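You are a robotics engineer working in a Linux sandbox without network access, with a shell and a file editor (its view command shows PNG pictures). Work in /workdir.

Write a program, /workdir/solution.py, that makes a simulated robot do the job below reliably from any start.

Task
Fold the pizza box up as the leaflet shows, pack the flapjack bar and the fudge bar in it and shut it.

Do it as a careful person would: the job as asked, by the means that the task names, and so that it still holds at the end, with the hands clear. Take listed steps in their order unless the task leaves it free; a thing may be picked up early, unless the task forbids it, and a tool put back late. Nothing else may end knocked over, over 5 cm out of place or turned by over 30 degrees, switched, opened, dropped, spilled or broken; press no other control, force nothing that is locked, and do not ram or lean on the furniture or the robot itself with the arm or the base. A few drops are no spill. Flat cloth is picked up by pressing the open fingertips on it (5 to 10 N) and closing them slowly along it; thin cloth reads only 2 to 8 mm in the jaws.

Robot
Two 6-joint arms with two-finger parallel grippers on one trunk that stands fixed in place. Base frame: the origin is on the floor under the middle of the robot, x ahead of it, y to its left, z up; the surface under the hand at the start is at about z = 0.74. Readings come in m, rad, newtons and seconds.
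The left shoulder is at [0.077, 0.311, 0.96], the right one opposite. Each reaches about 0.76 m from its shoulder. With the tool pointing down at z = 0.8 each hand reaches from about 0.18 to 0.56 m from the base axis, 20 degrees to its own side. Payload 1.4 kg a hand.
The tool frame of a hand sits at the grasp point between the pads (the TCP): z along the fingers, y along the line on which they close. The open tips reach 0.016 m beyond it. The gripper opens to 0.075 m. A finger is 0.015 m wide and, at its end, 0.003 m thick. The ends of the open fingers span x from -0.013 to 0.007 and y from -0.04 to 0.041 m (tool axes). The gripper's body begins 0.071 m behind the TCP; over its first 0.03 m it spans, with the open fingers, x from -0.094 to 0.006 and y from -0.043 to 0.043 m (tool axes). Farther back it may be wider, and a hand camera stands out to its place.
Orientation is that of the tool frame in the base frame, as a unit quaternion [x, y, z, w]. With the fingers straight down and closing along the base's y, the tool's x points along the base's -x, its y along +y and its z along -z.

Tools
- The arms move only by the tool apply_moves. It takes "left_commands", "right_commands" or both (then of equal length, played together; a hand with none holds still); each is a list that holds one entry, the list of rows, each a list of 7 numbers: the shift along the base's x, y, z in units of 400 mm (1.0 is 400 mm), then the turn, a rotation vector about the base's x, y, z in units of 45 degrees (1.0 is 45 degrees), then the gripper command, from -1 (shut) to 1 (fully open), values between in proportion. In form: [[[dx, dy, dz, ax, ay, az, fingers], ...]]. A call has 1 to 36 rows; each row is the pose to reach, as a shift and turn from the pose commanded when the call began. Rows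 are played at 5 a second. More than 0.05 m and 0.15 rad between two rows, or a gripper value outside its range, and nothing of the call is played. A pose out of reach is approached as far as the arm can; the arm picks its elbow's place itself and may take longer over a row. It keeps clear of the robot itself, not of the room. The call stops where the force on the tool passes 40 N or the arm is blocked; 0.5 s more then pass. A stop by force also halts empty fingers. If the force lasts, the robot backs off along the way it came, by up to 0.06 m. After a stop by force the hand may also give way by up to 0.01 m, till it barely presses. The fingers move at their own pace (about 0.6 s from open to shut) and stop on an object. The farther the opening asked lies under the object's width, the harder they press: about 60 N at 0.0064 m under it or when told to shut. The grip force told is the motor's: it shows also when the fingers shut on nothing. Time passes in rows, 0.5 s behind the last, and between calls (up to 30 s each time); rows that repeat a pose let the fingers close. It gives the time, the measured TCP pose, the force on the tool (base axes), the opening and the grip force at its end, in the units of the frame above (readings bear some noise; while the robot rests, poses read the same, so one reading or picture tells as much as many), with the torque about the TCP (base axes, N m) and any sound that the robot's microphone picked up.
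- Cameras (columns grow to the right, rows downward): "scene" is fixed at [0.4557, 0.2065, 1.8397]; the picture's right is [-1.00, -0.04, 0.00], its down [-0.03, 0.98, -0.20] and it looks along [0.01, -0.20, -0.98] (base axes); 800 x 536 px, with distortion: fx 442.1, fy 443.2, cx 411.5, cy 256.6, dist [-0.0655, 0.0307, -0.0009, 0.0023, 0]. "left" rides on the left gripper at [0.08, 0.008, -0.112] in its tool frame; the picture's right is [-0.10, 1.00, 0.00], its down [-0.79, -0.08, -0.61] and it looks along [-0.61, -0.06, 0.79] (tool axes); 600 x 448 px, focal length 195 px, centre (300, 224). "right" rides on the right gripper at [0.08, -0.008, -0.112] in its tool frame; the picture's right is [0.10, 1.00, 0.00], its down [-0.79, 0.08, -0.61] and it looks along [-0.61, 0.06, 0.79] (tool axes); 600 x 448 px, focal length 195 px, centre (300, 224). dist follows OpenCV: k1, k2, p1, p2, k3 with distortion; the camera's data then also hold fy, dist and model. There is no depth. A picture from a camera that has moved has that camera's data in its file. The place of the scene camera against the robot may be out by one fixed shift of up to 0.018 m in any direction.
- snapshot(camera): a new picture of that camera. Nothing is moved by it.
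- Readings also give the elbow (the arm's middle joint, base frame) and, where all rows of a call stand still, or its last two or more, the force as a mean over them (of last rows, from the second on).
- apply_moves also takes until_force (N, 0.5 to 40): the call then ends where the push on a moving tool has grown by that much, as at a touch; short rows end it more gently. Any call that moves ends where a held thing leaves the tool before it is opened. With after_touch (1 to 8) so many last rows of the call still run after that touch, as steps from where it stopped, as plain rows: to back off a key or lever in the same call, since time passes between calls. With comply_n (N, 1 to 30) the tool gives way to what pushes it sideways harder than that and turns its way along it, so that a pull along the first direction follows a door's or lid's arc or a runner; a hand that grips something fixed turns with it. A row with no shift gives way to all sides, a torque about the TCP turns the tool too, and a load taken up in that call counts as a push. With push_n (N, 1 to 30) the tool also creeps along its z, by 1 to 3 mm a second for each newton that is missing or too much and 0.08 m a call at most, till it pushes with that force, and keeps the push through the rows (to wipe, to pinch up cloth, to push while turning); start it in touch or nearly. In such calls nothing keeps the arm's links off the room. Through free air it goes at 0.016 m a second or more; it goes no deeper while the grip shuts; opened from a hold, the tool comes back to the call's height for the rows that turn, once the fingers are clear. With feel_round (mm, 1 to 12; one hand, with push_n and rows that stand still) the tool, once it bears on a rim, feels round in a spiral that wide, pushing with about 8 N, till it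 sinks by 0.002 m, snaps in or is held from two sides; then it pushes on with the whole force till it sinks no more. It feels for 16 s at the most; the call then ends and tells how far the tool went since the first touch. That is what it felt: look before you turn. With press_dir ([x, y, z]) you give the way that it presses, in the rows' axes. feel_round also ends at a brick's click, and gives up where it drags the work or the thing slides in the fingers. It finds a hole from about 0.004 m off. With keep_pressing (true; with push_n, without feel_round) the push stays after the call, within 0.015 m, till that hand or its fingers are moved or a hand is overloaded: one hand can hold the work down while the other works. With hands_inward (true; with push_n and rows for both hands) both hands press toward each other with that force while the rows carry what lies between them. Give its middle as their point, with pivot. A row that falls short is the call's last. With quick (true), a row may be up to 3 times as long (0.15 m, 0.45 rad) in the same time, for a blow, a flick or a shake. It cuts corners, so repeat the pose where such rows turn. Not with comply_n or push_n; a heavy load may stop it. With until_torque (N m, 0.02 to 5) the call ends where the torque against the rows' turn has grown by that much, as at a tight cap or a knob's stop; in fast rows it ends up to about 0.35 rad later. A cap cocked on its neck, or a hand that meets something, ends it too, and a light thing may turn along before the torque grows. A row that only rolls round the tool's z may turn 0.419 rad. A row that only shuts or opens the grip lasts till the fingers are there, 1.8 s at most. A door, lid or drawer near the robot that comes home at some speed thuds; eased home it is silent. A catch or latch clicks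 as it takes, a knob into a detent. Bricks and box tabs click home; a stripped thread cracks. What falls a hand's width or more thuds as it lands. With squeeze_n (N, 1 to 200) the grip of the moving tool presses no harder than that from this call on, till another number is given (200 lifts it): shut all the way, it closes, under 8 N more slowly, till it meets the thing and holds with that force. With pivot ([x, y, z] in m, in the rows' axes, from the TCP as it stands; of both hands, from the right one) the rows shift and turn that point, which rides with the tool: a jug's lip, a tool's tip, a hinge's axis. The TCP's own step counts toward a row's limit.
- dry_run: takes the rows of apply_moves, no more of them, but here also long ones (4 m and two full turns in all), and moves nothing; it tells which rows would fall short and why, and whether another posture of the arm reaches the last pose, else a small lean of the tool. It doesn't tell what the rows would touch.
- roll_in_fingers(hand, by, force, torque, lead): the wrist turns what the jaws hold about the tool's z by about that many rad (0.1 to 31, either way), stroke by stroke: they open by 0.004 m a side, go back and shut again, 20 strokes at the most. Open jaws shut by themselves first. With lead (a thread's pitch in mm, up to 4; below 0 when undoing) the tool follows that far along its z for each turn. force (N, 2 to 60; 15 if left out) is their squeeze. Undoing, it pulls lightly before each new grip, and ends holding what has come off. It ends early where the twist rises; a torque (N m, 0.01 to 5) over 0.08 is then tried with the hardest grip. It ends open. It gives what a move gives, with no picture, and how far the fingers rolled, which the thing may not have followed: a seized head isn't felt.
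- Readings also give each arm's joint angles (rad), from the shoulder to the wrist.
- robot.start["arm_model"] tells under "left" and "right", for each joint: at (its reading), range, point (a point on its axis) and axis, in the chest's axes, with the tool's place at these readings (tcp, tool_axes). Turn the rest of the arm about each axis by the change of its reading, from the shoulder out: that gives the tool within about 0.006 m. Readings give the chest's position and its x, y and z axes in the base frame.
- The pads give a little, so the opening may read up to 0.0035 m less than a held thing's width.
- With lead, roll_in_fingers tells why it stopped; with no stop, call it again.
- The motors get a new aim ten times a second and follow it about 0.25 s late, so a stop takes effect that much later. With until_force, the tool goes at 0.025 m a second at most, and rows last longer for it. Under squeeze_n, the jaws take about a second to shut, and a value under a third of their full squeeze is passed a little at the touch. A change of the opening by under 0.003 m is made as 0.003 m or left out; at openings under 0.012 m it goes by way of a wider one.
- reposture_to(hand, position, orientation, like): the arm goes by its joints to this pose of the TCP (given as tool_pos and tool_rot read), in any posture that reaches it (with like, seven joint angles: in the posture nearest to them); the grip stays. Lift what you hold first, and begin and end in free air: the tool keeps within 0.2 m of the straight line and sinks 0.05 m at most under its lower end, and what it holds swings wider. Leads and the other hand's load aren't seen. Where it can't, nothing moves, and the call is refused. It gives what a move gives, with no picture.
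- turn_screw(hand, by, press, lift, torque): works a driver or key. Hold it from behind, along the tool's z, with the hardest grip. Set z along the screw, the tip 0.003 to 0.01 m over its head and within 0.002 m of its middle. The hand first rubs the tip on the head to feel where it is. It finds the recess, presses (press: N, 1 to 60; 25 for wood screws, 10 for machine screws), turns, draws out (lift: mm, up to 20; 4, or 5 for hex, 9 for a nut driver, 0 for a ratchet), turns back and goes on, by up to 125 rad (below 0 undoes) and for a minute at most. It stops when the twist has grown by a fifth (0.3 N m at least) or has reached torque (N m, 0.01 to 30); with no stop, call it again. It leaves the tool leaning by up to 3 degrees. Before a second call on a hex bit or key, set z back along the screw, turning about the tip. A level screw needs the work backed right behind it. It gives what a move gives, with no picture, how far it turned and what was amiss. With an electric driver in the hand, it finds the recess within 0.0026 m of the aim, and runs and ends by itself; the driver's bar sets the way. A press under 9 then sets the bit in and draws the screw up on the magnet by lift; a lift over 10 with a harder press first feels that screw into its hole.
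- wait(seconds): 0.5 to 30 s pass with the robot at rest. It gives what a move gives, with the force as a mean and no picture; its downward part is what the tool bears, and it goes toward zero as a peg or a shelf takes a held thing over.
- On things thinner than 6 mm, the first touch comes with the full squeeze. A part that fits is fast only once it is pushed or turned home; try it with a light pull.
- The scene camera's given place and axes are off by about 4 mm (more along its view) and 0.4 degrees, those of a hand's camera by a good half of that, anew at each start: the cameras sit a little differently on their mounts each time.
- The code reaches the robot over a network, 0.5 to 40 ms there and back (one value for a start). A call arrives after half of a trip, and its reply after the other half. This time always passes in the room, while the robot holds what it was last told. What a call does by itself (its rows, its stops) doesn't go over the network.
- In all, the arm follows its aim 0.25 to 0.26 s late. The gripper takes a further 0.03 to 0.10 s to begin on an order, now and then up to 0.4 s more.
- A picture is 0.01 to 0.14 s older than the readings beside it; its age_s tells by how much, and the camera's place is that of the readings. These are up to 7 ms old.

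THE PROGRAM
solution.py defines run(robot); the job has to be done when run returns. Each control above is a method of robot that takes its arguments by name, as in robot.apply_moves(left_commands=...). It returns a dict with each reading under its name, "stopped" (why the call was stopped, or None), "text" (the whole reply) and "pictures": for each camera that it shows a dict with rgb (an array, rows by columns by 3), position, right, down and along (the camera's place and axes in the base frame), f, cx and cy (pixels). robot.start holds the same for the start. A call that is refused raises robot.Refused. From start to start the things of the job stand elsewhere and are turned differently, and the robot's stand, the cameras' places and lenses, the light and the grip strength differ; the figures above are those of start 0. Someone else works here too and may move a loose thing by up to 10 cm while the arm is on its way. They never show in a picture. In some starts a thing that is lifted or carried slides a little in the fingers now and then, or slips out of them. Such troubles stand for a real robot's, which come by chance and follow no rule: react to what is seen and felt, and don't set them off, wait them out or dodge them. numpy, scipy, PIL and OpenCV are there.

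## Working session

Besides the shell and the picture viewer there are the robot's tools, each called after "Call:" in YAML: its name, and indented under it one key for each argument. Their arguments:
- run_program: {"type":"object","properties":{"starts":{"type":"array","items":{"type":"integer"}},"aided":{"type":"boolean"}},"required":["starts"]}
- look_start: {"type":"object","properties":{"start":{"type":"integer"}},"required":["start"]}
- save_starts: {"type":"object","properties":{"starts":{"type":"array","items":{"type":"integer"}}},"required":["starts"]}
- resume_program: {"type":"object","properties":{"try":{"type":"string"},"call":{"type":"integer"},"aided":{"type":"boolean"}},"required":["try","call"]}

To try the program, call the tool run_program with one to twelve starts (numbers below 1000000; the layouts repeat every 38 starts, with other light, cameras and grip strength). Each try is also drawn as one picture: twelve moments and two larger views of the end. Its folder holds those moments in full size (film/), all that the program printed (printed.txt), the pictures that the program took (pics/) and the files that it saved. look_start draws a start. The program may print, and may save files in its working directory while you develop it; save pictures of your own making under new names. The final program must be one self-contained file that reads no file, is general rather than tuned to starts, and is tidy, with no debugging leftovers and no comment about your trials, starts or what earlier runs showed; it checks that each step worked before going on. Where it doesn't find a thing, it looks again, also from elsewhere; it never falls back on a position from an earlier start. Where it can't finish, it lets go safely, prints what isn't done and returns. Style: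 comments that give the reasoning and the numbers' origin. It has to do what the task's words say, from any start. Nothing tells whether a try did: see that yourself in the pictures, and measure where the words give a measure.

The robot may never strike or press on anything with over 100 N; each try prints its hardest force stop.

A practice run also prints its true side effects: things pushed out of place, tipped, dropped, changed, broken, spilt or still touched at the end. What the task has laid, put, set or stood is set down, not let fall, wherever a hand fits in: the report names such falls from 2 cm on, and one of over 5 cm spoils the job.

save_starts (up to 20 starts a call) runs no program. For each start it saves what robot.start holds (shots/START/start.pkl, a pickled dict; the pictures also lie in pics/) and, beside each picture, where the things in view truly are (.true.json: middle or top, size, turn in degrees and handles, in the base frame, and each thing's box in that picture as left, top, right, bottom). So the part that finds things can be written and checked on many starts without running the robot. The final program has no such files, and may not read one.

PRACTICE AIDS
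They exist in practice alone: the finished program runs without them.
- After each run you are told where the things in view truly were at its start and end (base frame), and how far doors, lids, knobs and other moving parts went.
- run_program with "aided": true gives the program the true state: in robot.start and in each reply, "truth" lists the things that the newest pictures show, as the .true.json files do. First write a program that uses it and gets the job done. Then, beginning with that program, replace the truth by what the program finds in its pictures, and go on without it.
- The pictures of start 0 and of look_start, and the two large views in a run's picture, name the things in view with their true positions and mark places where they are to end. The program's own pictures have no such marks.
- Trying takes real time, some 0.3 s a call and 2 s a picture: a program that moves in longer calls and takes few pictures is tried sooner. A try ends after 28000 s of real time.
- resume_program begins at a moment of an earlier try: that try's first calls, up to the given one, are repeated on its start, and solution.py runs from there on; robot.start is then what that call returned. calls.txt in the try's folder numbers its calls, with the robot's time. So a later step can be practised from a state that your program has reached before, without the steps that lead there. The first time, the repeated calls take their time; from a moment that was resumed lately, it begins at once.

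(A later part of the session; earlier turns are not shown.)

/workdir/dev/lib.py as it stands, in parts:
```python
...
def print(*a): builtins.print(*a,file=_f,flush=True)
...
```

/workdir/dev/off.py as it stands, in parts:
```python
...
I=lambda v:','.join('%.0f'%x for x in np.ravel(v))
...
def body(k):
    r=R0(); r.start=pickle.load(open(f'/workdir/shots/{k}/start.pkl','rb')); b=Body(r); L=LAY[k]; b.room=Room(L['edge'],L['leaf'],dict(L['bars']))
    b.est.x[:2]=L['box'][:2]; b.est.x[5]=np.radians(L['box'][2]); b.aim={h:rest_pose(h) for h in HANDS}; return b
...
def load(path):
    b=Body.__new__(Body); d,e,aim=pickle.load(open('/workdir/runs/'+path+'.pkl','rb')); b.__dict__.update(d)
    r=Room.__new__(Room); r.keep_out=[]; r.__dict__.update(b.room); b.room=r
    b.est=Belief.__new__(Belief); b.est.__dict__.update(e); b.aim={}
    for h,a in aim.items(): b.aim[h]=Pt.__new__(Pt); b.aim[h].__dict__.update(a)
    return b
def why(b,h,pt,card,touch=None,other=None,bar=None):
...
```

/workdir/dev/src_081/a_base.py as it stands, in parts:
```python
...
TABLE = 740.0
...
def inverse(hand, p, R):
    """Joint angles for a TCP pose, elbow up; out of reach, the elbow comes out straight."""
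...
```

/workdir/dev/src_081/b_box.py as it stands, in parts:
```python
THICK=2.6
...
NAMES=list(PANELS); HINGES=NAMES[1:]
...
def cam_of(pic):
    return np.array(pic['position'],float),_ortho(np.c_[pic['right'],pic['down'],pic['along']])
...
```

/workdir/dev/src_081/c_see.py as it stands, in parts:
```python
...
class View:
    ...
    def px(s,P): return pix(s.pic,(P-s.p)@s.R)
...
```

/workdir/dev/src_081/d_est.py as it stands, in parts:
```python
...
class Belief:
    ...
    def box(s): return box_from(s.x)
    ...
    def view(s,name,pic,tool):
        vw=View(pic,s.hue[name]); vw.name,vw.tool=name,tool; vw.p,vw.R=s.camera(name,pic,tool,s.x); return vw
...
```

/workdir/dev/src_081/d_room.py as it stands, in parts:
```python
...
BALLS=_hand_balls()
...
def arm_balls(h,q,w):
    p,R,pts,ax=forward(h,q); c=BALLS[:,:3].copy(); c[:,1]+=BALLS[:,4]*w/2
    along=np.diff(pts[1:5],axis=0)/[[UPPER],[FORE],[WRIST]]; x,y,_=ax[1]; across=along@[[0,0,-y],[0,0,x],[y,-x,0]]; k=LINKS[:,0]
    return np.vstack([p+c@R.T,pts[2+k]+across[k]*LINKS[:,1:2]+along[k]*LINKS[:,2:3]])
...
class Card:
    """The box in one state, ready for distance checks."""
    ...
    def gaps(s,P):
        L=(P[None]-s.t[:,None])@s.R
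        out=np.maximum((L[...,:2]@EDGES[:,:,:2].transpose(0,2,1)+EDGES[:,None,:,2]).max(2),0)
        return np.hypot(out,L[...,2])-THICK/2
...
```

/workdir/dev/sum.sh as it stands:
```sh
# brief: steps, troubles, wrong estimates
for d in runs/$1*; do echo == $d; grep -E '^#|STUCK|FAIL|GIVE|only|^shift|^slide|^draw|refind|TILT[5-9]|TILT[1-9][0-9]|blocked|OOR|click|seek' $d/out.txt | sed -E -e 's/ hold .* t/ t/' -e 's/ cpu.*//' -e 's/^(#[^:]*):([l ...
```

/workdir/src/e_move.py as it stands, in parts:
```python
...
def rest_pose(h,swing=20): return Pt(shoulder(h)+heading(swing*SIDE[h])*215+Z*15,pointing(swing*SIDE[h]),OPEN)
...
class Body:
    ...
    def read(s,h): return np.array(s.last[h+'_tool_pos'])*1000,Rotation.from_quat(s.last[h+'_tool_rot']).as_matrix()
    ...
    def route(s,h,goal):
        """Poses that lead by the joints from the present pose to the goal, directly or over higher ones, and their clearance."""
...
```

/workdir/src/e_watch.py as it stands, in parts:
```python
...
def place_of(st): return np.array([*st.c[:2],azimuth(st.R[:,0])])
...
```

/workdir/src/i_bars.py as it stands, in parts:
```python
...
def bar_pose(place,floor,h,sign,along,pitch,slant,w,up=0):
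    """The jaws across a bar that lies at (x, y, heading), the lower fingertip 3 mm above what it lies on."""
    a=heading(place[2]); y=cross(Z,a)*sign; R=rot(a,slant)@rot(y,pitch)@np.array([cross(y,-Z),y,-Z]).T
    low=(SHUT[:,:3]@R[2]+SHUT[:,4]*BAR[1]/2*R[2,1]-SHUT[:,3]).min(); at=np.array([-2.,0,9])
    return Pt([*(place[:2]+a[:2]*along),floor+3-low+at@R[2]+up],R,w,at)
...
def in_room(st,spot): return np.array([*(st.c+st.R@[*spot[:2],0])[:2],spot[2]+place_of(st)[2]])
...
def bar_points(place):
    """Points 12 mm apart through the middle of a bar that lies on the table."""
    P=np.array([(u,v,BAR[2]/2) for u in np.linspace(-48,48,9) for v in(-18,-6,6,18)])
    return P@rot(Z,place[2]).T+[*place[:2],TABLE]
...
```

```bash
cd /workdir; sh dev/sum.sh 083_start28 60; sh dev/sum.sh 083_start21 60 | tr ';' '\n' | tail -14 | tr '\n' ';'; echo; sh dev/sum.sh 083_start20 60
```

```text
== runs/083_start28
#clear away the flapjack 0 t27;#clear away the flapjack 0 t52;#clear away the fudge 0 t57;draw 3 right 7,-30,60,0,53,-9,-82;seek fudge 0.51 620,-148,116 true 621,-149,748,113,0;#clear away the fudge 0 t78;2x seek fudge 0.40 536,20,148 true 536,20,748,149,0;seek fudge 0.43 536,20,148 true 536,20,748,149,0;#clear away the fudge 0 t118;#clear away the fudge 0 t149;#pinch side- 13r t153;#pinch side+ 9r t214;#crease side+ 11r t256;#crease side- 15r t293;turn bear+ only -3;shift 396,-237,55 -> 440,-110,75;#turn bear+ 5l t378;5x OOR left other arm;STUCK an arm cannot follow its way;4x OOR left other arm;#turn bear- 8r t444;#turn fear+ 11l t492;#turn fear- 9l t533;pinch inner only 3;shift 439,-107,75 -> 395,-155,75;#pinch inner 11r t604;#true side+ 14l t636;OOR left other arm;#true side- 13r t659;#true side- 14r t683;#roll the front 10l t692;click, click;pinch wing+ only -15;shift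 428,-156,77 -> 515,25,52;#pinch wing+ 13r t817;#pinch wing- 13r t886;#true bear- 8r t937;#crease wing+ 15l t981;#crease wing- 15r t1016;pinch flap only -7;shift 513,26,54 -> 455,-20,90;#pinch flap 12r t1066;#true bear+ 10r t1109;#raise the back 11r t1146;#pack the flapjack 0 t1190;#pack the flapjack 0 t1212;#pack the fudge 0 t1234; v104r FAIL 0.00/2 B500,66,113 TILT89 ERR B-42,-76,-24; back r -189,-233,14 e -3,-2,3 F -1,2,2 w48/6 | TILT89; v105r FAIL 0.00/3 TILT89 ERR B-42,-76,-24;STUCK the box is not as expected;refind -0.19 176,4,36 {}; v106r FAIL 0.00/2 TILT89 ERR B-42,-76,-24; v107r FAIL 0.02/1 TILT89 ERR B-42,-76,-24; v108r FAIL 0.00/0 TILT89 ERR B-42,-76,-24;STUCK the box is not as expected;refind -0.18 176,4,36 {}; v109r FAIL 0.00/0 TILT89 ERR B-42,-76,-24; v110r FAIL 0.03/2 TILT89 ERR B-42,-76,-24; v111r FAIL 0.00/0 TILT89 ERR B-42,-76,-24;STUCK the box is not as expected;refind -0.19 176,4,36 {}; v112r FAIL 0.01/6 TILT89 ERR B-42,-76,-24; v113r FAIL 0.03/1 TILT89 ERR B-42,-76,-24; v114r FAIL 0.03/1 TILT89 ERR B-42,-76,-24;STUCK the box is not as expected;refind -0.18 176,4,36 {}; v115r FAIL 0.01/5 TILT89 ERR B-42,-76,-24; v116r FAIL 0.01/0 TILT89 ERR B-42,-76,-24; v117r FAIL 0.00/0 TILT89 ERR B-42,-76,-24;STUCK the box is not as expected;refind -0.19 176,4,36 {}; v118r FAIL 0.01/3 TILT89 ERR B-42,-76,-24; v119r FAIL 0.01/0 TILT89 ERR B-42,-76,-24; v120r FAIL 0.00/0 TILT89 ERR B-42,-76,-24;STUCK the box is not as expected;refind -0.18 176,4,36 {}; v121r FAIL 0.00/1 TILT89 ERR B-42,-76,-24; v122r FAIL 0.26/19 TILT89 ERR B-42,-76,-24; v123r FAIL 0.21/18 TILT89 ERR B-42,-76,-24;STUCK the box is not as expected;refind -0.19 176,4,36 {}; v124r FAIL 0.00/2 TILT89 ERR B-42,-76,-24; v125r FAIL 0.02/0 TILT89 ERR B-42,-76,-24; v126r FAIL 0.00/0 TILT89 ERR B-42,-76,-24;STUCK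 the box is not as expected;refind -0.19 176,4,36 {}; v127r FAIL 0.00/0 TILT89 ERR B-42,-76,-24; v128r FAIL 0.26/23 TILT89 ERR B-42,-76,-24; v129r FAIL 0.00/0 TILT89 ERR B-42,-76,-24;STUCK the box is not as expected;refind -0.18 180,4,38 {}; v130r FAIL 0.01/1 TILT89 ERR B-42,-76,-24; v131r FAIL 0.10/4 TILT89 ERR B-42,-76,-24; v132r FAIL 0.00/0 TILT89 ERR B-42,-76,-24;STUCK the box is not as expected;refind -0.18 176,4,36 {}; v133r FAIL 0.00/1 TILT89 ERR B-42,-76,-24; v134r FAIL 0.18/6 TILT89 ERR B-42,-76,-24; v135r FAIL 0.01/0 TILT89 ERR B-42,-76,-24;STUCK the box is not as expected;refind -0.19 176,4,36 {}; v136r FAIL 0.00/0 TILT89 ERR B-42,-76,-24; v137r FAIL 0.11/7 TILT89 ERR B-42,-76,-24; v138r FAIL 0.00/0 TILT89 ERR B-42,-76,-24;STUCK the box is not as expected;refind -0.18 176,4,36 {}; v139r FAIL 0.01/2 TILT89 ERR B-42,-76,-24; v140r FAIL 0.19/9 TILT89 ERR B-42,-76,-24; v141r FAIL 0.01/0 TILT89 ERR B-42,-76,-24;STUCK the box is not as expected;refind -0.19 176,4,36 {}; v142r FAIL 0.01/0 TILT89 ERR B-42,-76,-24; v143r FAIL 0.19/10 TILT89 ERR B-42,-76,-24; v144r FAIL 0.21/11 TILT89 ERR B-42,-76,-24;STUCK the box is not as expected;refind -0.19 176,4,36 {}; v145r FAIL 0.01/1 TILT89 ERR B-42,-76,-24; v146r FAIL 0.17/7 TILT89 ERR B-42,-76,-24; v147r FAIL 0.00/0 TILT89 ERR B-42,-76,-24;STUCK the box is not as expected;refind -0.19 176,4,36 {}; v148r FAIL 0.00/0 TILT89 ERR B-42,-76,-24; v149r FAIL 0.19/7 TILT89 ERR B-42,-76,-24; v150r FAIL 0.00/0 TILT89 ERR B-42,-76,-24;STUCK the box is not as expected;refind -0.19 176,4,36 {}; v151r FAIL 0.00/0 TILT89 ERR B-42,-76,-24; v152r none 0.00/0 TILT89 ERR B-42,-76,-24; v153r FAIL 0.00/0 TILT89 ERR B-42,-76,-24;STUCK the box is not as expected;refind -0.18 176,4,36 {}; v154r FAIL 0.00/1 TILT89 ERR B-42,-76,-24; v155r FAIL 0.01/0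 TILT89 ERR B-42,-76,-24; v156r FAIL 0.20/9 TILT89 ERR B-42,-76,-24;STUCK the box is not as expected;refind -0.19 176,4,36 {}; v157r FAIL 0.00/0 TILT89 ERR B-42,-76,-24; v158r FAIL 0.16/5 TILT89 ERR B-42,-76,-24; v159r FAIL 0.16/10 TILT89 ERR B-42,-76,-24;STUCK the box is not as expected;refind -0.19 176,4,36 {}; v160r FAIL 0.01/1 TILT89 ERR B-42,-76,-24; v161r FAIL 0.17/7 TILT89 ERR B-42,-76,-24; v162r FAIL 0.39/22 TILT89 ERR B-42,-76,-24;STUCK the box is not as expected;refind -0.18 176,4,36 {}; v163r FAIL 0.00/2 TILT89 ERR B-42,-76,-24; v164r FAIL 0.00/0 TILT89 ERR B-42,-76,-24; v165r FAIL 0.23/12 TILT89 ERR B-42,-76,-24;STUCK the box is not as expected;refind -0.18 176,4,36 {}; v166r FAIL 0.00/0 TILT89 ERR B-42,-76,-24; v167r FAIL 0.13/12 TILT89 ERR B-42,-76,-24; v168r FAIL 0.39/23 TILT89 ERR B-42,-76,-24;STUCK the box is not as expected;refind -0.19 176,4,36 {}; v169r FAIL 0.00/2 TILT89 ERR B-42,-76,-24; v170r FAIL 0.16/8 TILT89 ERR B-42,-76,-24; v171r FAIL 0.03/2 TILT89 ERR B-42,-76,-24;STUCK the box is not as expected;refind -0.19 176,4,36 {}; v172r FAIL 0.00/3 TILT89 ERR B-42,-76,-24; v173r FAIL 0.04/1 TILT89 ERR B-42,-76,-24; v174r FAIL 0.00/0 TILT89 ERR B-42,-76,-24;STUCK the box is not as expected;
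Not done: pack the fudge, and what follows it.
draw 6 right 7,-30,60,0,30,2,-88;seek fudge 0.54 588,-84,74 true 587,-87,748,-107,0;#pack the fudge 0 t1286;draw -4 right 7,-30,60,2,32,5,-24;2x seek fudge 0.30 548,-60,84 true 546,-63,748,-93,0;seek fudge 0.29 548,-60,84 true 546,-63,748,-93,0;seek fudge 0.55 548,-60,84 true 546,-63,748,-93,0;#pack the fudge 0 t1340;STUCK no clear way for the right arm;#pack the fudge 0 t1349;STUCK no clear way for the right arm;GIVE UP pack the fudge;;Not done: pack the fudge, and what follows it.;
== runs/083_start20
#clear away the fudge 0 t31;#clear away the fudge 0 t62;#clear away the flapjack 0 t69;#clear away the flapjack 0 t95;#pinch side- 13r t98;pinch side+ only -15;shift 344,-172,85 -> 410,-65,75;#pinch side+ 10r t155;#crease side+ 14l t197;#crease side- 14r t227;#crease side- 14r t261;turn bear+ only 4;shift 416,-71,75 -> 410,-65,90;#crease side+ 13r t331;#turn bear+ 7r t367;#turn bear- 10r t409;#turn fear+ 10l t440;#turn fear- 9l t480;#pinch inner 11l t506;#pinch inner 6l t585;#true side+ 12r t599;#true side- 12r t621;roll the front only -4;shift 435,-74,97 -> 395,-95,75;#true side- 14r t695;#turn fear- 14l t712;#true side- 13r t759;#roll the front 9l t783;click, click;pinch wing+ only -14;shift 396,-83,77 -> 485,40,60;#pinch wing+ 13r t895;#pinch wing- 13r t964;#crease wing+ 15l t1006;#crease wing+ 14l t1034;#crease wing+ 13l t1066;#crease wing+ 13l t1083;OOR left other arm;#crease wing- 11r t1100;#crease wing- 11r t1130;#pinch flap 6r t1147;#raise the back 4r t1197;#pack the flapjack 0 t1238;#pack the fudge 0 t1271;#shut the lid 12r t1296;#check the lid 0 t1359;shut the lid only 3;#shut the lid 3r t1418;STUCK a crease has given way;#shut the lid 12r t1455;#check the lid 0 t1541;STUCK no clear way for the left arm;#check the lid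 0 t1548;#shut the lid 9r t1623;STUCK a crease has given way;shut the lid only 0;#shut the lid 0r t1637;STUCK no clear way for the left arm;GIVE UP shut the lid;
Not done: shut the lid, and what follows it.
```

```bash
cd /workdir && sed -i "s/| uniq -c | sed/| awk '\/FAIL|TILT\/{if(++k>6)next} {print}' | head -90 | uniq -c | sed/" dev/sum.sh; awk '/^#clear away the flapjack/{c++} c>=1{print; if(++n>34) exit}' runs/083_start28/out.txt | cut -c1-130; echo ...; awk '/^#raise the back/{c++} c>=1{print; if(++n>36) exit}' runs/083_start28/out.txt | cut -c1-130 | tail -24
```

```text
#clear away the flapjack 0  t27 cpu4
clear 11 left 532,72,84 170/8 616,181,137 0 -1,0,-24,0
bar 0.64 536,76,80 532,72,84 true 535,74,748,81,0
    down l 335,67,14 e 0,-1,2 F 1,-2,1 w75/0 | 
    grip l 339,69,12 e 4,1,1 F -1,-1,1 w47/8 | 
    set l 471,67,11 e 4,5,3 F 2,-4,4 w47/8 | 
bar 0.61 4,-1,1 true 618,180,748,138,0
@2 52.2
#clear away the flapjack 0  t52 cpu11
@3 56.8
#clear away the fudge 0  t57 cpu12
clear -inf None 676,-160,110 37/-63
tow -inf
draw 3 right 7,-30,60,0,53,-9,-82
bar 0.67 676,-152,110 676,-160,110 true 677,-158,748,107,0
    on r 285,-212,-3 e -3,-1,-5 F -7,7,3 w0/42 | 
    dragged r 261,-157,-2 e -1,0,-4 F 3,-3,-2 w0/43 | 
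seek fudge 0.51 620,-148,116 true 621,-149,748,113,0
  v6r  0.93/155  
@4 78.2
#clear away the fudge 0  t78 cpu16
clear -inf None 620,-148,116 94/-10
tow -0 left 523,26,149 -1,25,-52,-10
bar 0.41 616,-140,112 620,-148,116 true 621,-149,748,113,0
    down l 212,-102,18 e -5,-1,2 F 0,13,3 w75/0 | 
    grip l 221,-103,19 e 5,-2,2 F -1,-4,1 w48/6 | 
    set l 284,73,18 e 0,-1,4 F 0,2,4 w48/7 | 
bar 0.33 17,-6,5 true 536,20,748,149,0
seek fudge 0.40 536,20,148 true 536,20,748,149,0
seek fudge 0.40 536,20,148 true 536,20,748,149,0
seek fudge 0.43 536,20,148 true 536,20,748,149,0
@5 118.1
#clear away the fudge 0  t118 cpu22
clear 7 right 536,20,148 181/-1 668,-216,224 0 -1,-4,-47,-4
bar 0.50 532,24,154 536,20,148 true 536,20,748,149,0
...
6:l,-2,-34,360,0,-1,0,-21,-5
bar 0.64 620,184,138 620,180,138 true 618,180,748,138,0
    down l 205,-160,17 e 0,0,3 F 1,1,1 w75/0 | lid=-1
    grip l 205,-159,13 e 0,0,0 F -2,-6,0 w49/4 | 
   !! row 3 (left hand): the held thing left the tool|ose 
bar 0.66 128,200,49 true 619,184,748,137,0
@33 1212.2
#pack the flapjack 0  t1212 cpu213
5:l,32,0,90,0,-1,-1,-21,-6
bar 0.66 620,184,138 620,184,138 true 619,184,748,137,0
    down l 201,-158,17 e 1,0,3 F 0,5,2 w75/0 | 
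    grip l 200,-157,20 e 0,1,6 F 0,-5,0 w47/7 | 
  v103l  0.79/177  ERR flap:73~2
    set l 30,2,21 e -2,3,7 F 2,2,3 w48/8 | 
bar 0.70 -2,-2,-179 true 453,20,751,178,0
@34 1234.5
#pack the fudge 0  t1234 cpu215
1:r,-36,0,270,0,1,18,-42,-5
bar 0.60 672,-212,40 668,-216,42 true 671,-215,748,-140,0
    down r -185,-234,16 e 1,-2,2 F -1,4,1 w75/0 | 
    grip r -186,-237,15 e 1,-5,1 F 0,3,1 w48/6 | 
   !!  ['heard: thud']
  v104r FAIL 0.00/2 B500,66,113 TILT89 ERR B-42,-76,-24
carry: the box is not as expected
```

View /workdir/runs/083_start28/film.png

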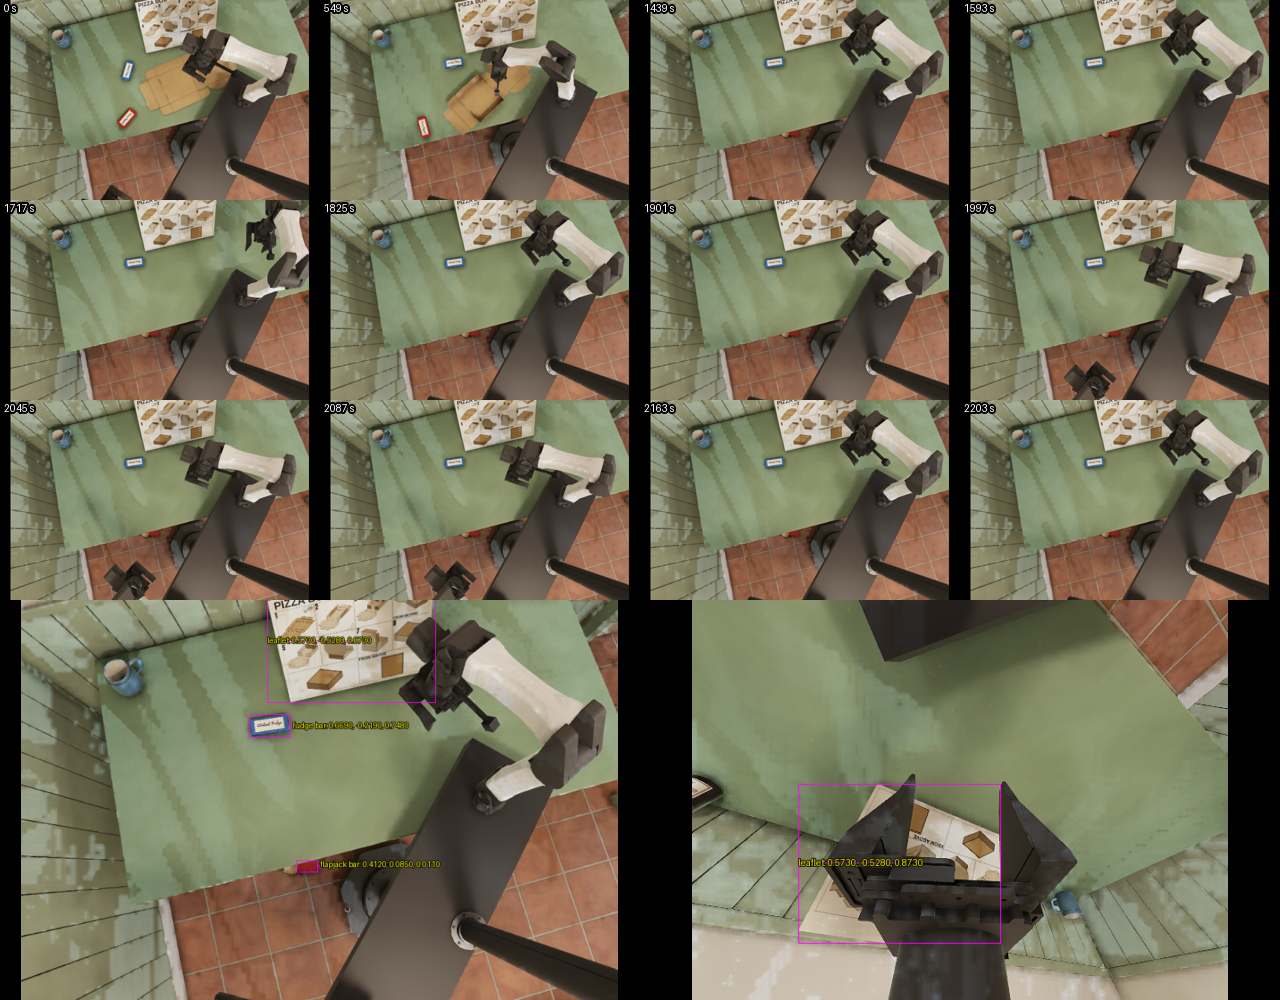

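```bash
cd /workdir && cat > dev/t42.py <<'EOF'
exec(open('/workdir/dev/off.py').read())
b=load('083_start28/ck_34'); st=b.est.box(); print(I(place_of(st)),{k:round(v) for k,v in st.ang.items()},b.room.edge); h='right'; how=(1,18,-42,-5); lies=np.array([672,-212,40.]); goal=in_room(st,(-36,0,270))
b.aim['left']=rest_pose('left'); b.aim[h]=start=bar_pose(lies,TABLE,h,*how,48,up=100); over=bar_pose(goal,TABLE+THICK,h,*how,48,up=100); del b.room.bars['fudge']
held=(bar_points(lies)+Z*100-start.tcp)@start.R; card=Card(st)
lack,pts=b.route(h,over); print(lack,len(pts))
for p in [bar_pose(lies,TABLE,h,*how,48,up=u) for u in(0,40,70,100)]+pts: g=card.gaps(p.tcp+held@p.R.T).min(1); print(I(p.tcp),why(b,h,p,card),'bar',NAMES[g.argmin()],'%.0f'%g.min())
EOF
python3 dev/t42.py; grep -n "123[4-9]\.\|12[4-6][0-9]\." runs/083_start28/calls.txt | cut -c1-100 | head -14
```

```text
458,-10,89 {'front': 90, 'top': 82, 'inner': 97, 'back': 28, 'lid': -3, 'flap': 73, 'side+': 89, 'fear+': 90, 'bear+': 99, 'wing+': 89, 'side-': 89, 'fear-': 90, 'bear-': 97, 'wing-': 86} (-45.0, np.float64(226.0))
9.564939726033568 11
680,-205,760 table@2:3 reach:13 bar back 97
680,-205,800 wing-@134:8 reach:8 bar back 84
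680,-205,830 reach:1 wing-@134:9 bar wing- 86
680,-205,860 reach:-10 wing-@134:19 bar wing- 84
666,-182,859 wing-@134:0 reach:2 bar wing- 68
650,-161,858 wing-@134:12 reach:15 bar wing- 53
633,-141,858 reach:30 wing-@134:32 bar wing- 45
614,-123,858 reach:48 bear-@9:54 bar wing- 37
595,-106,858 bear-@2:52 reach:67 bar wing- 41
575,-91,858 side-@2:50 reach:88 bar bear- 54
554,-78,859 side-@2:44 chest:98 bar side- 53
532,-67,860 side-@2:45 chest:100 bar side- 51
511,-58,860 bear-@2:53 chest:102 bar side- 51
489,-51,861 bear-@2:54 chest:103 bar side- 56
467,-46,862 bear-@2:63 chest:105 bar bear+ 63
564:564 1234.5 s apply_moves
565:565 1234.5 s snapshot
566:566 1239.0 s apply_moves
567:567 1243.8 s apply_moves
568:568 1243.8 s snapshot
569:569 1245.3 s apply_moves
570:570 1246.4 s apply_moves
571:571 1247.5 s apply_moves
572:572 1249.7 s apply_moves
573:573 1251.8 s apply_moves
574:574 1256.6 s apply_moves
575:575 1256.6 s snapshot
576:576 1264.5 s apply_moves
577:577 1265.4 s apply_moves
```

```bash
cd /workdir && ls runs/083_start28/pics | wc -l; ls runs/083_start28/pics | grep png | sed -n '125,140p' | tr '\n' ' '; cat dev/tile.py | head -20
```

```text
538
582_right.png 593_right.png 597_left.png 605_left.png 607_left.png 615_left.png 619_left.png 622_right.png 629_right.png 633_right.png 636_right.png 638_scene.png 641_scene.png 644_scene.png 646_right.png 648_right.png import sys,cv2,numpy as np,os
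# tile.py out cols scale files...
out,cols,sc=sys.argv[1],int(sys.argv[2]),float(sys.argv[3])
ims=[]
for f in sys.argv[4:]:
    im=cv2.imread(f); im=cv2.resize(im,None,fx=sc,fy=sc,interpolation=cv2.INTER_AREA if sc<1 else cv2.INTER_CUBIC)
    cv2.putText(im,os.path.basename(f)[:-4],(4,16),0,0.55,(0,255,255),1); ims.append(im)
H=max(i.shape[0] for i in ims);W=max(i.shape[1] for i in ims)
ims=[cv2.copyMakeBorder(i,0,H-i.shape[0],0,W-i.shape[1],0) for i in ims]
while len(ims)%cols: ims.append(np.zeros_like(ims[0]))
cv2.imwrite(out,np.vstack([np.hstack(ims[i:i+cols]) for i in range(0,len(ims),cols)]),[1,92])
```

```bash
cd /workdir && ls runs/083_start28/pics | grep png | grep -E '^5[67]' | tr '\n' ' '; python3 dev/tile.py view/a.jpg 2 0.9 runs/083_start28/v103_left.jpg runs/083_start28/pics/568_right.png
```

```text
563_right.png 569_right.png 571_right.png 573_right.png 578_left.png [ WARN:0@0.013] global loadsave.cpp:275 findDecoder imread_('runs/083_start28/pics/568_right.png'): can't open/read file: check file path/integrity
Traceback (most recent call last):
  File "/workdir/dev/tile.py", line 6, in <module>
    im=cv2.imread(f); im=cv2.resize(im,None,fx=sc,fy=sc,interpolation=cv2.INTER_AREA if sc<1 else cv2.INTER_CUBIC)
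                         ~~~~~~~~~~^^^^^^^^^^^^^^^^^^^^^^^^^^^^^^^^^^^^^^^^^^^^^^^^^^^^^^^^^^^^^^^^^^^^^^^^^^^^^^^
cv2.error: OpenCV(4.12.0) /io/opencv/modules/imgproc/src/resize.cpp:4208: error: (-215:Assertion failed) !ssize.empty() in function 'resize'
```

View /workdir/view/a.jpg

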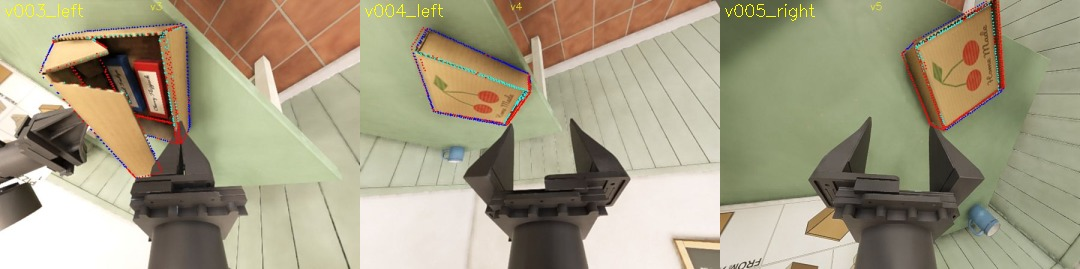

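```bash
cd /workdir && P=runs/083_start28/pics; ls $P | grep png | awk -F_ '$1>=470 && $1<=560' | tr '\n' ' '; grep -c snapshot runs/083_start28/calls.txt; head -575 runs/083_start28/calls.txt | grep -c snapshot;  head -c 600 $P/563_right.json
```

```text
473_right.png 476_left.png 482_right.png 489_right.png 491_right.png 493_right.png 498_right.png 502_left.png 510_left.png 514_left.png 518_right.png 527_right.png 531_left.png 536_left.png 539_right.png 545_right.png 550_right.png 556_right.png 559_left.png 266
126
{"position": [0.3466, -0.1991, 0.9338], "right": [-0.6208, 0.7678, 0.1587], "down": [0.6131, 0.3492, 0.7086], "along": [0.4886, 0.5372, -0.6875], "f": 195.0, "cx": 300.0, "cy": 224.0, "age_s": 0.033}
```

```bash
cd /workdir && P=runs/083_start28/pics; F=$(ls $P | grep png | grep -v '^000' | sed -n '121,126p' | sed "s|^|$P/|"); echo $F; python3 dev/tile.py view/a.jpg 3 0.65 $F
```

```text
runs/083_start28/pics/578_left.png runs/083_start28/pics/582_right.png runs/083_start28/pics/593_right.png runs/083_start28/pics/597_left.png runs/083_start28/pics/605_left.png runs/083_start28/pics/607_left.png
```

View /workdir/view/a.jpg

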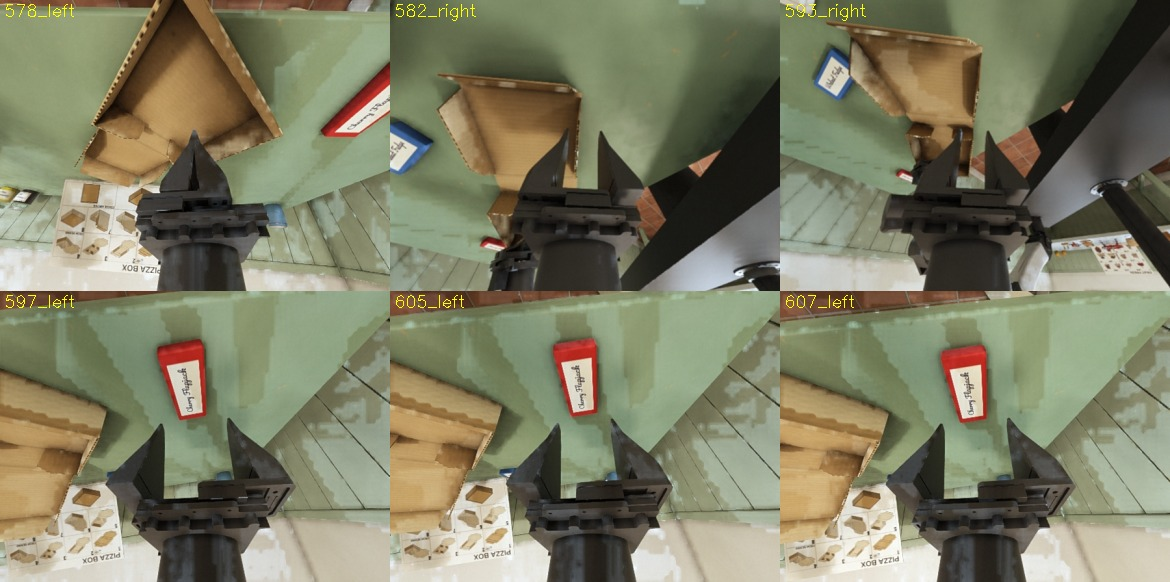

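```bash
cd /workdir && P=runs/083_start28/pics; F=$(ls $P | grep png | grep -v '^000' | sed -n '127,129p' | sed "s|^|$P/|"); echo $F; python3 dev/tile.py view/a.jpg 3 0.7 $F
```

```text
runs/083_start28/pics/615_left.png runs/083_start28/pics/619_left.png runs/083_start28/pics/622_right.png
```

View /workdir/view/a.jpg

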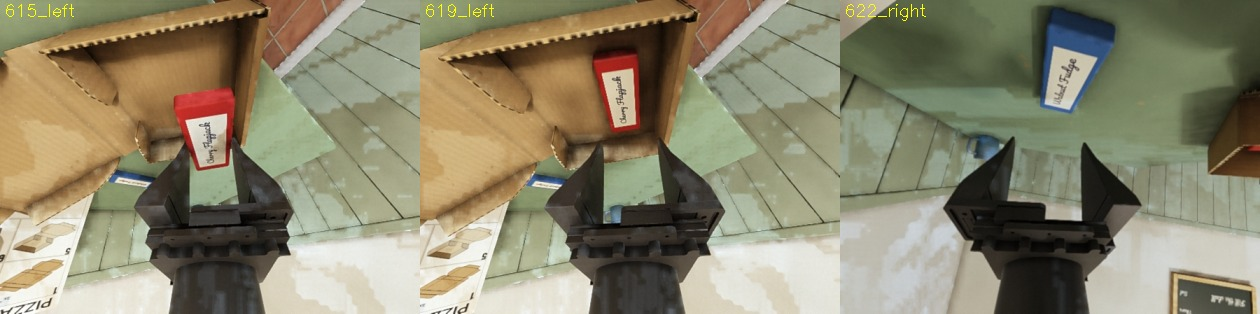

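```bash
cd /workdir && cat > dev/t43.py <<'EOF'
exec(open('/workdir/dev/off.py').read())
ims=[]
for k in(3,28,21):
    b=body(k); pic=b.last['pictures']['scene']; vw=b.est.view('scene',pic,None); vw.p,vw.R=cam_of(pic); vw.p=vw.p*1000
    p,R=b.read('right'); P=arm_balls('right',inverse('right',p,R),75); c=vw.px(p+R@[70,0,-118]); S=6
    x,y=int(c[0])-32,int(c[1])-28; im=cv2.resize(pic['rgb'][y:y+56,x:x+64,::-1],None,fx=S,fy=S,interpolation=cv2.INTER_CUBIC); im=(255*(im/255)**0.6).astype(np.uint8)
    i=len(BALLS)-1; q=(vw.px(P[i])-[x,y]+0.5)*S; cv2.circle(im,(int(q[0]),int(q[1])),int(20*pic['f']/((P[i]-vw.p)@vw.R[:,2])*S),(0,0,255),1); ims.append(im)
cv2.imwrite('view/a.jpg',np.hstack(ims))
EOF
python3 dev/t43.py
```

```text
(no output)
```

View /workdir/view/a.jpg

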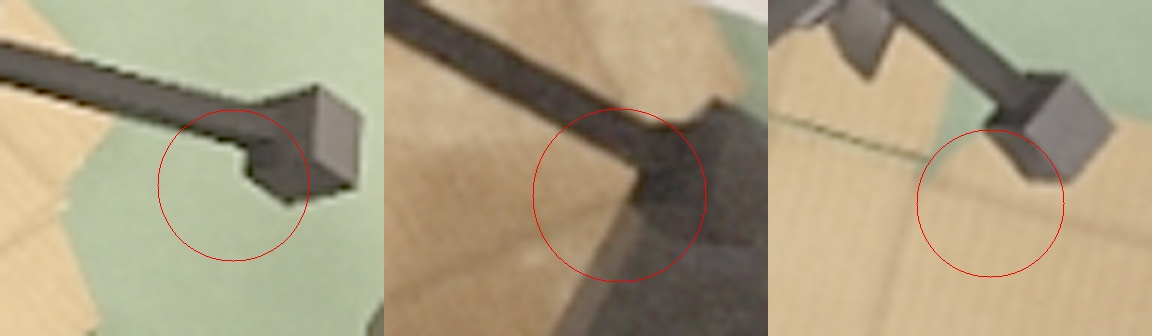

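```bash
cd /workdir && grep -E '^#clear|^clear|^tow|^draw|^seek|^bar|^shift|^#pack|^-?[0-9]+:' runs/083_start21/out.txt | cut -c1-110; awk '/^#shut the lid/{c++} c>=1{print; if(++n>62) exit}' runs/083_start20/out.txt | cut -c1-150
```

```text
#clear away the flapjack 0  t33 cpu4
#clear away the fudge 0  t33 cpu5
clear -1 right 712,8,24 35/-4 668,-171,54 6 1,-20,-52,-9
tow 7 right 614,-197,10 1,-41,-48,-6
bar 0.30 680,4,26 712,8,24 true 703,18,748,-155,0
seek fudge 0.57 700,20,26 true 703,18,748,-155,0
#clear away the fudge 0  t50 cpu12
clear 2 right 700,20,26 44/-2 661,-184,51 5 1,-20,-51,-10
bar 0.28 684,8,30 700,20,26 true 703,18,748,-155,0
seek fudge 0.57 700,20,26 true 703,18,748,-155,0
#clear away the fudge 0  t63 cpu16
clear 1 right 700,20,26 44/-2 670,-177,50 3 1,-20,-50,-6
bar 0.27 688,8,26 700,20,26 true 703,18,748,-155,0
seek fudge 0.57 700,20,26 true 703,18,748,-155,0
#clear away the fudge 0  t76 cpu20
clear -1 right 700,20,26 44/-2 697,-136,57 1 1,-19,-50,1
bar 0.29 684,8,26 700,20,26 true 703,18,748,-155,0
bar 0.38 11,12,3 true 708,-120,748,-124,0
seek fudge 0.54 708,-116,52 true 708,-120,748,-124,0
shift 403,-78,34 -> 425,-35,68 4:s,l,-1,0,0,0 side+ 1
shift 430,-55,71 -> 410,-110,52 4:s,l,-1,1,0,0 side+ 1
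shift 407,-104,53 -> 485,55,60 4:s,l,-1,1,-1,0 side+ 1
shift 479,51,59 -> 440,-5,90 4:s,l,-1,-1,-1,0 side+ 1
#pack the flapjack 0  t1196 cpu275
6:l,-36,0,270,180,-1,-1,-27,2
bar 0.62 612,228,138 620,216,138 true 610,226,748,-43,0
bar 0.63 1,-1,-179 true 440,-31,751,-1,0
#pack the fudge 0  t1229 cpu277
-10:r,32,0,90,180,1,-20,-51,4
tow 8 right 620,-128,74 1,-28,-47,1
bar 0.41 712,-116,54 708,-116,52 true 708,-120,748,-124,0
bar 0.38 4,4,0 true 619,-128,748,-108,0
seek fudge 0.55 620,-128,74 true 619,-128,748,-108,0
#pack the fudge 0  t1259 cpu282
-1:r,32,0,90,180,1,-3,-39,3
tow 7 right 610,-157,71 1,1,-36,0
draw 6 right 7,-30,60,0,30,2,-88
bar 0.69 620,-124,72 620,-128,74 true 619,-128,748,-108,0
seek fudge 0.54 588,-84,74 true 587,-87,748,-107,0
#pack the fudge 0  t1286 cpu289
-2:r,32,0,90,180,1,0,-34,6
tow 2 right 587,-103,75 1,0,-40,9
draw -4 right 7,-30,60,2,32,5,-24
bar 0.60 588,-84,74 588,-84,74 true 587,-87,748,-107,0
seek fudge 0.30 548,-60,84 true 546,-63,748,-93,0
seek fudge 0.30 548,-60,84 true 546,-63,748,-93,0
seek fudge 0.29 548,-60,84 true 546,-63,748,-93,0
seek fudge 0.55 548,-60,84 true 546,-63,748,-93,0
#pack the fudge 0  t1340 cpu297
-4:r,32,0,90,180,1,1,-30,8
#pack the fudge 0  t1349 cpu299
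-1:r,32,0,90,180,1,1,-11,-3
#shut the lid 12:r,-1,0,-3,-40 hold 89,20,52,12,-20,27 t1296 cpu198
  v118l  0.81/153  ERR flap:61~2
    hold l 90,24,55 e 0,10,0 F -2,4,16 w2/0 | 
  v119r  0.73/65  ERR flap:61~2
    under r -291,-1,44 e 3,-1,1 F -1,0,1 w0/44 | 
    40 r -249,2,110 e 2,1,2 F -1,0,-1 w0/44 | back=40 lid=0
    70 r -157,2,173 e 1,1,0 F -3,3,0 w0/45 | back=66 lid=5
    110 r -71,2,132 e -6,1,-4 F -5,1,2 w0/44 | back=90 lid=15
    130.0 r -43,1,115 e -1,1,-2 F -6,3,1 w0/44 | lid=38
    156 r -12,-1,95 e 6,-1,8 F -5,2,1 w0/45 | lid=58 wing-=87 B507,61,65
tuck 12:1,1,-20
  v120l  0.66/58  ERR lid:68~4 flap:61~5
    on l 114,2,63 e 0,1,1 F -1,4,1 w0/44 | 
    0.5 l 93,2,55 e 1,0,-5 F 4,-7,-1 w0/45 | 
    1 l 90,1,56 e 17,-1,-4 F 8,-5,-1 w0/44 | flap=54
    set l 89,0,56 e 16,-1,-4 F 10,-5,0 w0/45 | lid=56 flap=59
    in l 91,0,56 e 26,-2,-8 F 9,-2,-1 w0/44 | flap=57
    in r -27,3,93 e 3,0,29 F -12,4,16 w0/45 | 
    deeper8 25 r -25,3,90 e 4,0,31 F -12,3,18 w0/44 | top=82 lid=60 flap=46
    deeper13 -8 r -24,2,49 e 4,-1,-10 F -2,0,11 w0/44 | back=88 lid=95 flap=-73 bear-=90 B504,55,66
    home r -24,2,49 e 4,-1,0 F -3,-1,13 w0/44 | flap=-69
@40 1359.2
#check the lid 0  t1359 cpu202
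  v121l none 0.00/0 back=83 lid=64 flap=-20 bear+=89 ERR back:89~1 lid:92~1 flap:88~1
0,221,206
  v122r none 0.00/0  ERR back:89~1 lid:92~1 flap:88~1
-237,38,209
lid [('28044', '-5,-6,1'), ('30106', '-5,-9,-1'), ('34948', '-3,-7,-1'), ('40391', '-3,-4,0'), ('32857', '13,25,-5'), ('30618', '15,20,4'), ('9254', '
  v123r  0.96/53  ERR flap:55~5
  v124r  0.22/36  ERR flap:55~5
  v125r  0.29/61  ERR flap:55~5
@41 1418.2
shut the lid only 3
  places 16 best 7
#shut the lid 3:r,-1,0,0,-40 hold 89,41,52,1,-30,85 t1418 cpu240
  v126l  0.22/38  ERR flap:90~6
STUCK a crease has given way
@42 1454.7
#shut the lid 12:r,-1,0,0,-40 hold 89,10,52,13,-22,19 t1455 cpu249
  v127l  0.28/44  ERR flap:90~6
    hold l 91,13,55 e 1,5,0 F -1,6,17 w3/0 | 
  v128r  0.13/15  ERR flap:90~6
    under r -99,-1,65 e -2,-1,0 F -4,3,1 w0/43 | 
    156 r -22,-1,84 e -3,0,-3 F -4,4,1 w0/43 | back=85 lid=70 B509,65,66
tuck 12:1,0,-19
  v129l  0.59/66  ERR B6,-20,0 lid:65~2 flap:90~7
    on l 93,0,72 e 1,0,-2 F 3,-5,1 w0/44 | flap=-40
    0.5 l 73,1,70 e -1,1,-1 F 3,0,1 w0/45 | flap=-69
    1 l 66,1,70 e 2,1,0 F 8,-7,0 w0/44 | flap=-81
    set l 65,0,69 e 2,0,0 F 4,5,-1 w0/45 | B508,60,65
    in l 74,-2,55 e 5,1,-7 F 5,0,0 w0/44 | back=86 lid=79 flap=-87
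    in r -17,11,72 e -8,-3,-1 F -9,3,11 w0/43 | 
    deeper8 11 r -16,10,65 e -8,-3,-2 F -5,2,11 w0/43 | lid=84 flap=-82
    home r -13,10,51 e -6,-4,-5 F -4,2,12 w0/43 | back=88 lid=93 flap=-54
@43 1540.6
#check the lid 0  t1541 cpu263
STUCK no clear way for the left arm
@44 1547.9
#check the lid 0  t1548 cpu266
  v130l none 0.00/0 back=84 lid=66 flap=-32 ERR B6,-14,0 back:89~1 lid:92~1 flap:88~1
0,230,207
  v131r none 0.00/0  ERR B6,-15,0 back:89~1 lid:92~1 flap:88~1
-278,22,190
```

```bash
cd /workdir && for s in 16 18 19 23 24 25 26 27 29; do echo "== $s $(grep -c '^#shut' runs/083_start$s/out.txt)"; awk '/^#shut the lid/{c++} c==1&&/^    156/{p=1} /^@/{p=0} p{print}' runs/083_start$s/out.txt | grep -v '^tuck' | sed -E 's/ F [-0-9,]* w[0-9/]*//; s/^ +//; s/(wing|bear|side|top|inner)[+-]?=[0-9]* ?//g' | tr '\n' ';' | cut -c1-560; echo; done
```

```text
== 16 1
156 r -17,-1,90 e 2,-1,3 | lid=63;v128l  0.67/81  ERR flap:72~3;on l 103,2,83 e 0,2,0 | ;0.5 l 88,2,70 e 7,2,-4 | flap=81;1 l 61,2,67 e -1,2,-4 | flap=118;set l 61,3,74 e -2,3,3 | flap=121 B439,-16,89;in l 74,-2,64 e -1,8,-1 | lid=78 flap=116;in r -14,-5,70 e 1,-4,3 | ;deeper8 10 r -14,-5,68 e 1,-4,7 | flap=115;home r -15,-4,50 e -2,-3,-1 | lid=92 flap=89 ;

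== 18 1
156 r -20,1,87 e -1,0,0 | lid=65;v127l  0.74/128  ERR flap:62~5;on l 109,0,86 e 0,1,0 | ;0.5 l 88,1,68 e 3,1,-5 | flap=76;1 l 67,0,63 e 3,1,-5 | lid=63 flap=109 B409,22,81;set l 63,1,67 e -1,1,-1 | flap=114;in l 76,0,64 e 3,5,-7 | back=88 lid=77 B413,28,81;in r -8,-6,73 e 2,-4,3 | ;deeper8 8 r -8,-6,66 e 2,-4,2 | lid=84 flap=111 ;home r -10,-6,50 e -1,-3,-4 | lid=93 flap=87 ;

== 19 1
156 r -15,2,92 e 4,-1,4 | lid=62 B427,86,74;v103l  0.76/106  ERR flap:61~3;on l 108,-1,94 e 0,-1,1 | ;0.5 l 87,2,73 e 3,2,-6 | flap=79;1 l 64,2,70 e 3,2,-3 | flap=111;set l 62,2,72 e 0,2,-1 | lid=60 flap=116;in l 71,2,58 e -1,8,-11 | lid=71;in r -15,2,78 e 5,-2,12 | ;deeper8 7 r -16,1,65 e 3,-3,6 | back=87 lid=84 flap=110 ;home r -14,1,51 e 5,-3,1 | back=90 lid=92 flap=88 ;

== 23 1
156 r -17,-1,87 e 2,-2,0 | lid=67;v123l  0.74/142  ERR flap:72~3;on l 105,0,72 e -1,0,-1 | ;0.5 l 89,1,61 e 6,0,-3 | flap=78;1 l 82,1,59 e 16,1,-3 | flap=88;set l 64,0,61 e -2,0,-1 | lid=65 flap=114;in l 75,6,56 e 6,6,-8 | lid=78 flap=111;in r -9,-4,72 e 6,-6,2 | ;deeper8 8 r -10,-4,67 e 5,-6,3 | back=89 lid=82;home r -8,-1,51 e 5,-4,-2 | back=91 lid=92 flap=89 ;

== 24 2

== 25 1
156 r -15,-1,93 e 4,-2,6 | lid=60 B439,17,89;v119l  0.66/102  ERR flap:70~3;on l 101,-2,92 e -1,-2,0 | ;0.5 l 83,1,77 e 3,1,-5 | flap=84;1 l 61,1,73 e 1,1,-4 | lid=59 flap=115;set l 60,2,77 e 0,2,0 | flap=117;in l 74,1,67 e 1,6,-3 | back=88 lid=79 flap=115;in r -14,-3,71 e 6,-6,6 | ;deeper8 11 r -13,-3,69 e 7,-6,11 | back=89;home r -16,-1,50 e 3,-4,2 | lid=92 flap=89 ;

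== 26 1
156 r -19,0,88 e 0,0,1 | lid=64 ;v102l  0.75/96  ;on l 108,2,89 e 0,2,1 | ;0.5 l 85,2,73 e 0,2,-1 | flap=84;1 l 64,2,66 e 1,2,-4 | flap=112;set l 64,2,68 e 1,2,-2 | ;in l 74,-1,65 e 0,7,-4 | lid=78 flap=114;in r -15,-3,68 e -2,-3,-1 | ;deeper8 7 r -15,-4,63 e -3,-3,0 | lid=82 flap=110;home r -14,-4,48 e -3,-3,-5 | lid=92 flap=89;

== 27 1
156 r -18,-4,84 e 1,-4,-3 | lid=68;v105l  0.69/94  ERR flap:78~5;on l 103,2,67 e 1,2,-2 | flap=58;0.5 l 89,2,56 e 8,2,-7 | flap=82;1 l 85,3,57 e 18,2,-4 | flap=86;set l 67,2,55 e 1,2,-6 | flap=111;in l 74,4,56 e 7,7,-11 | lid=79;in r -12,-7,69 e 2,-12,-6 | ;deeper8 9 r -12,-8,65 e 2,-13,-4 | lid=81;home r -10,-6,50 e 3,-11,-9 | lid=92 flap=89 ;

== 29 1
156 r -17,-1,88 e 2,-1,1 | lid=64;v108l  0.80/115  ERR flap:73~4;on l 103,1,78 e 0,1,-2 | ;0.5 l 87,1,67 e 5,1,-4 | flap=81;1 l 64,1,63 e 0,1,-5 | lid=63 flap=114 B434,-4,82;set l 63,1,66 e 0,1,-2 | flap=116;in l 75,4,61 e 1,8,-10 | back=87 lid=83 flap=112 ;in r -13,-2,68 e 2,-3,-3 | ;deeper8 8 r -12,-2,65 e 2,-3,1 | ;home r -14,1,50 e -1,0,-4 | back=90 lid=92 flap=89 ;
```

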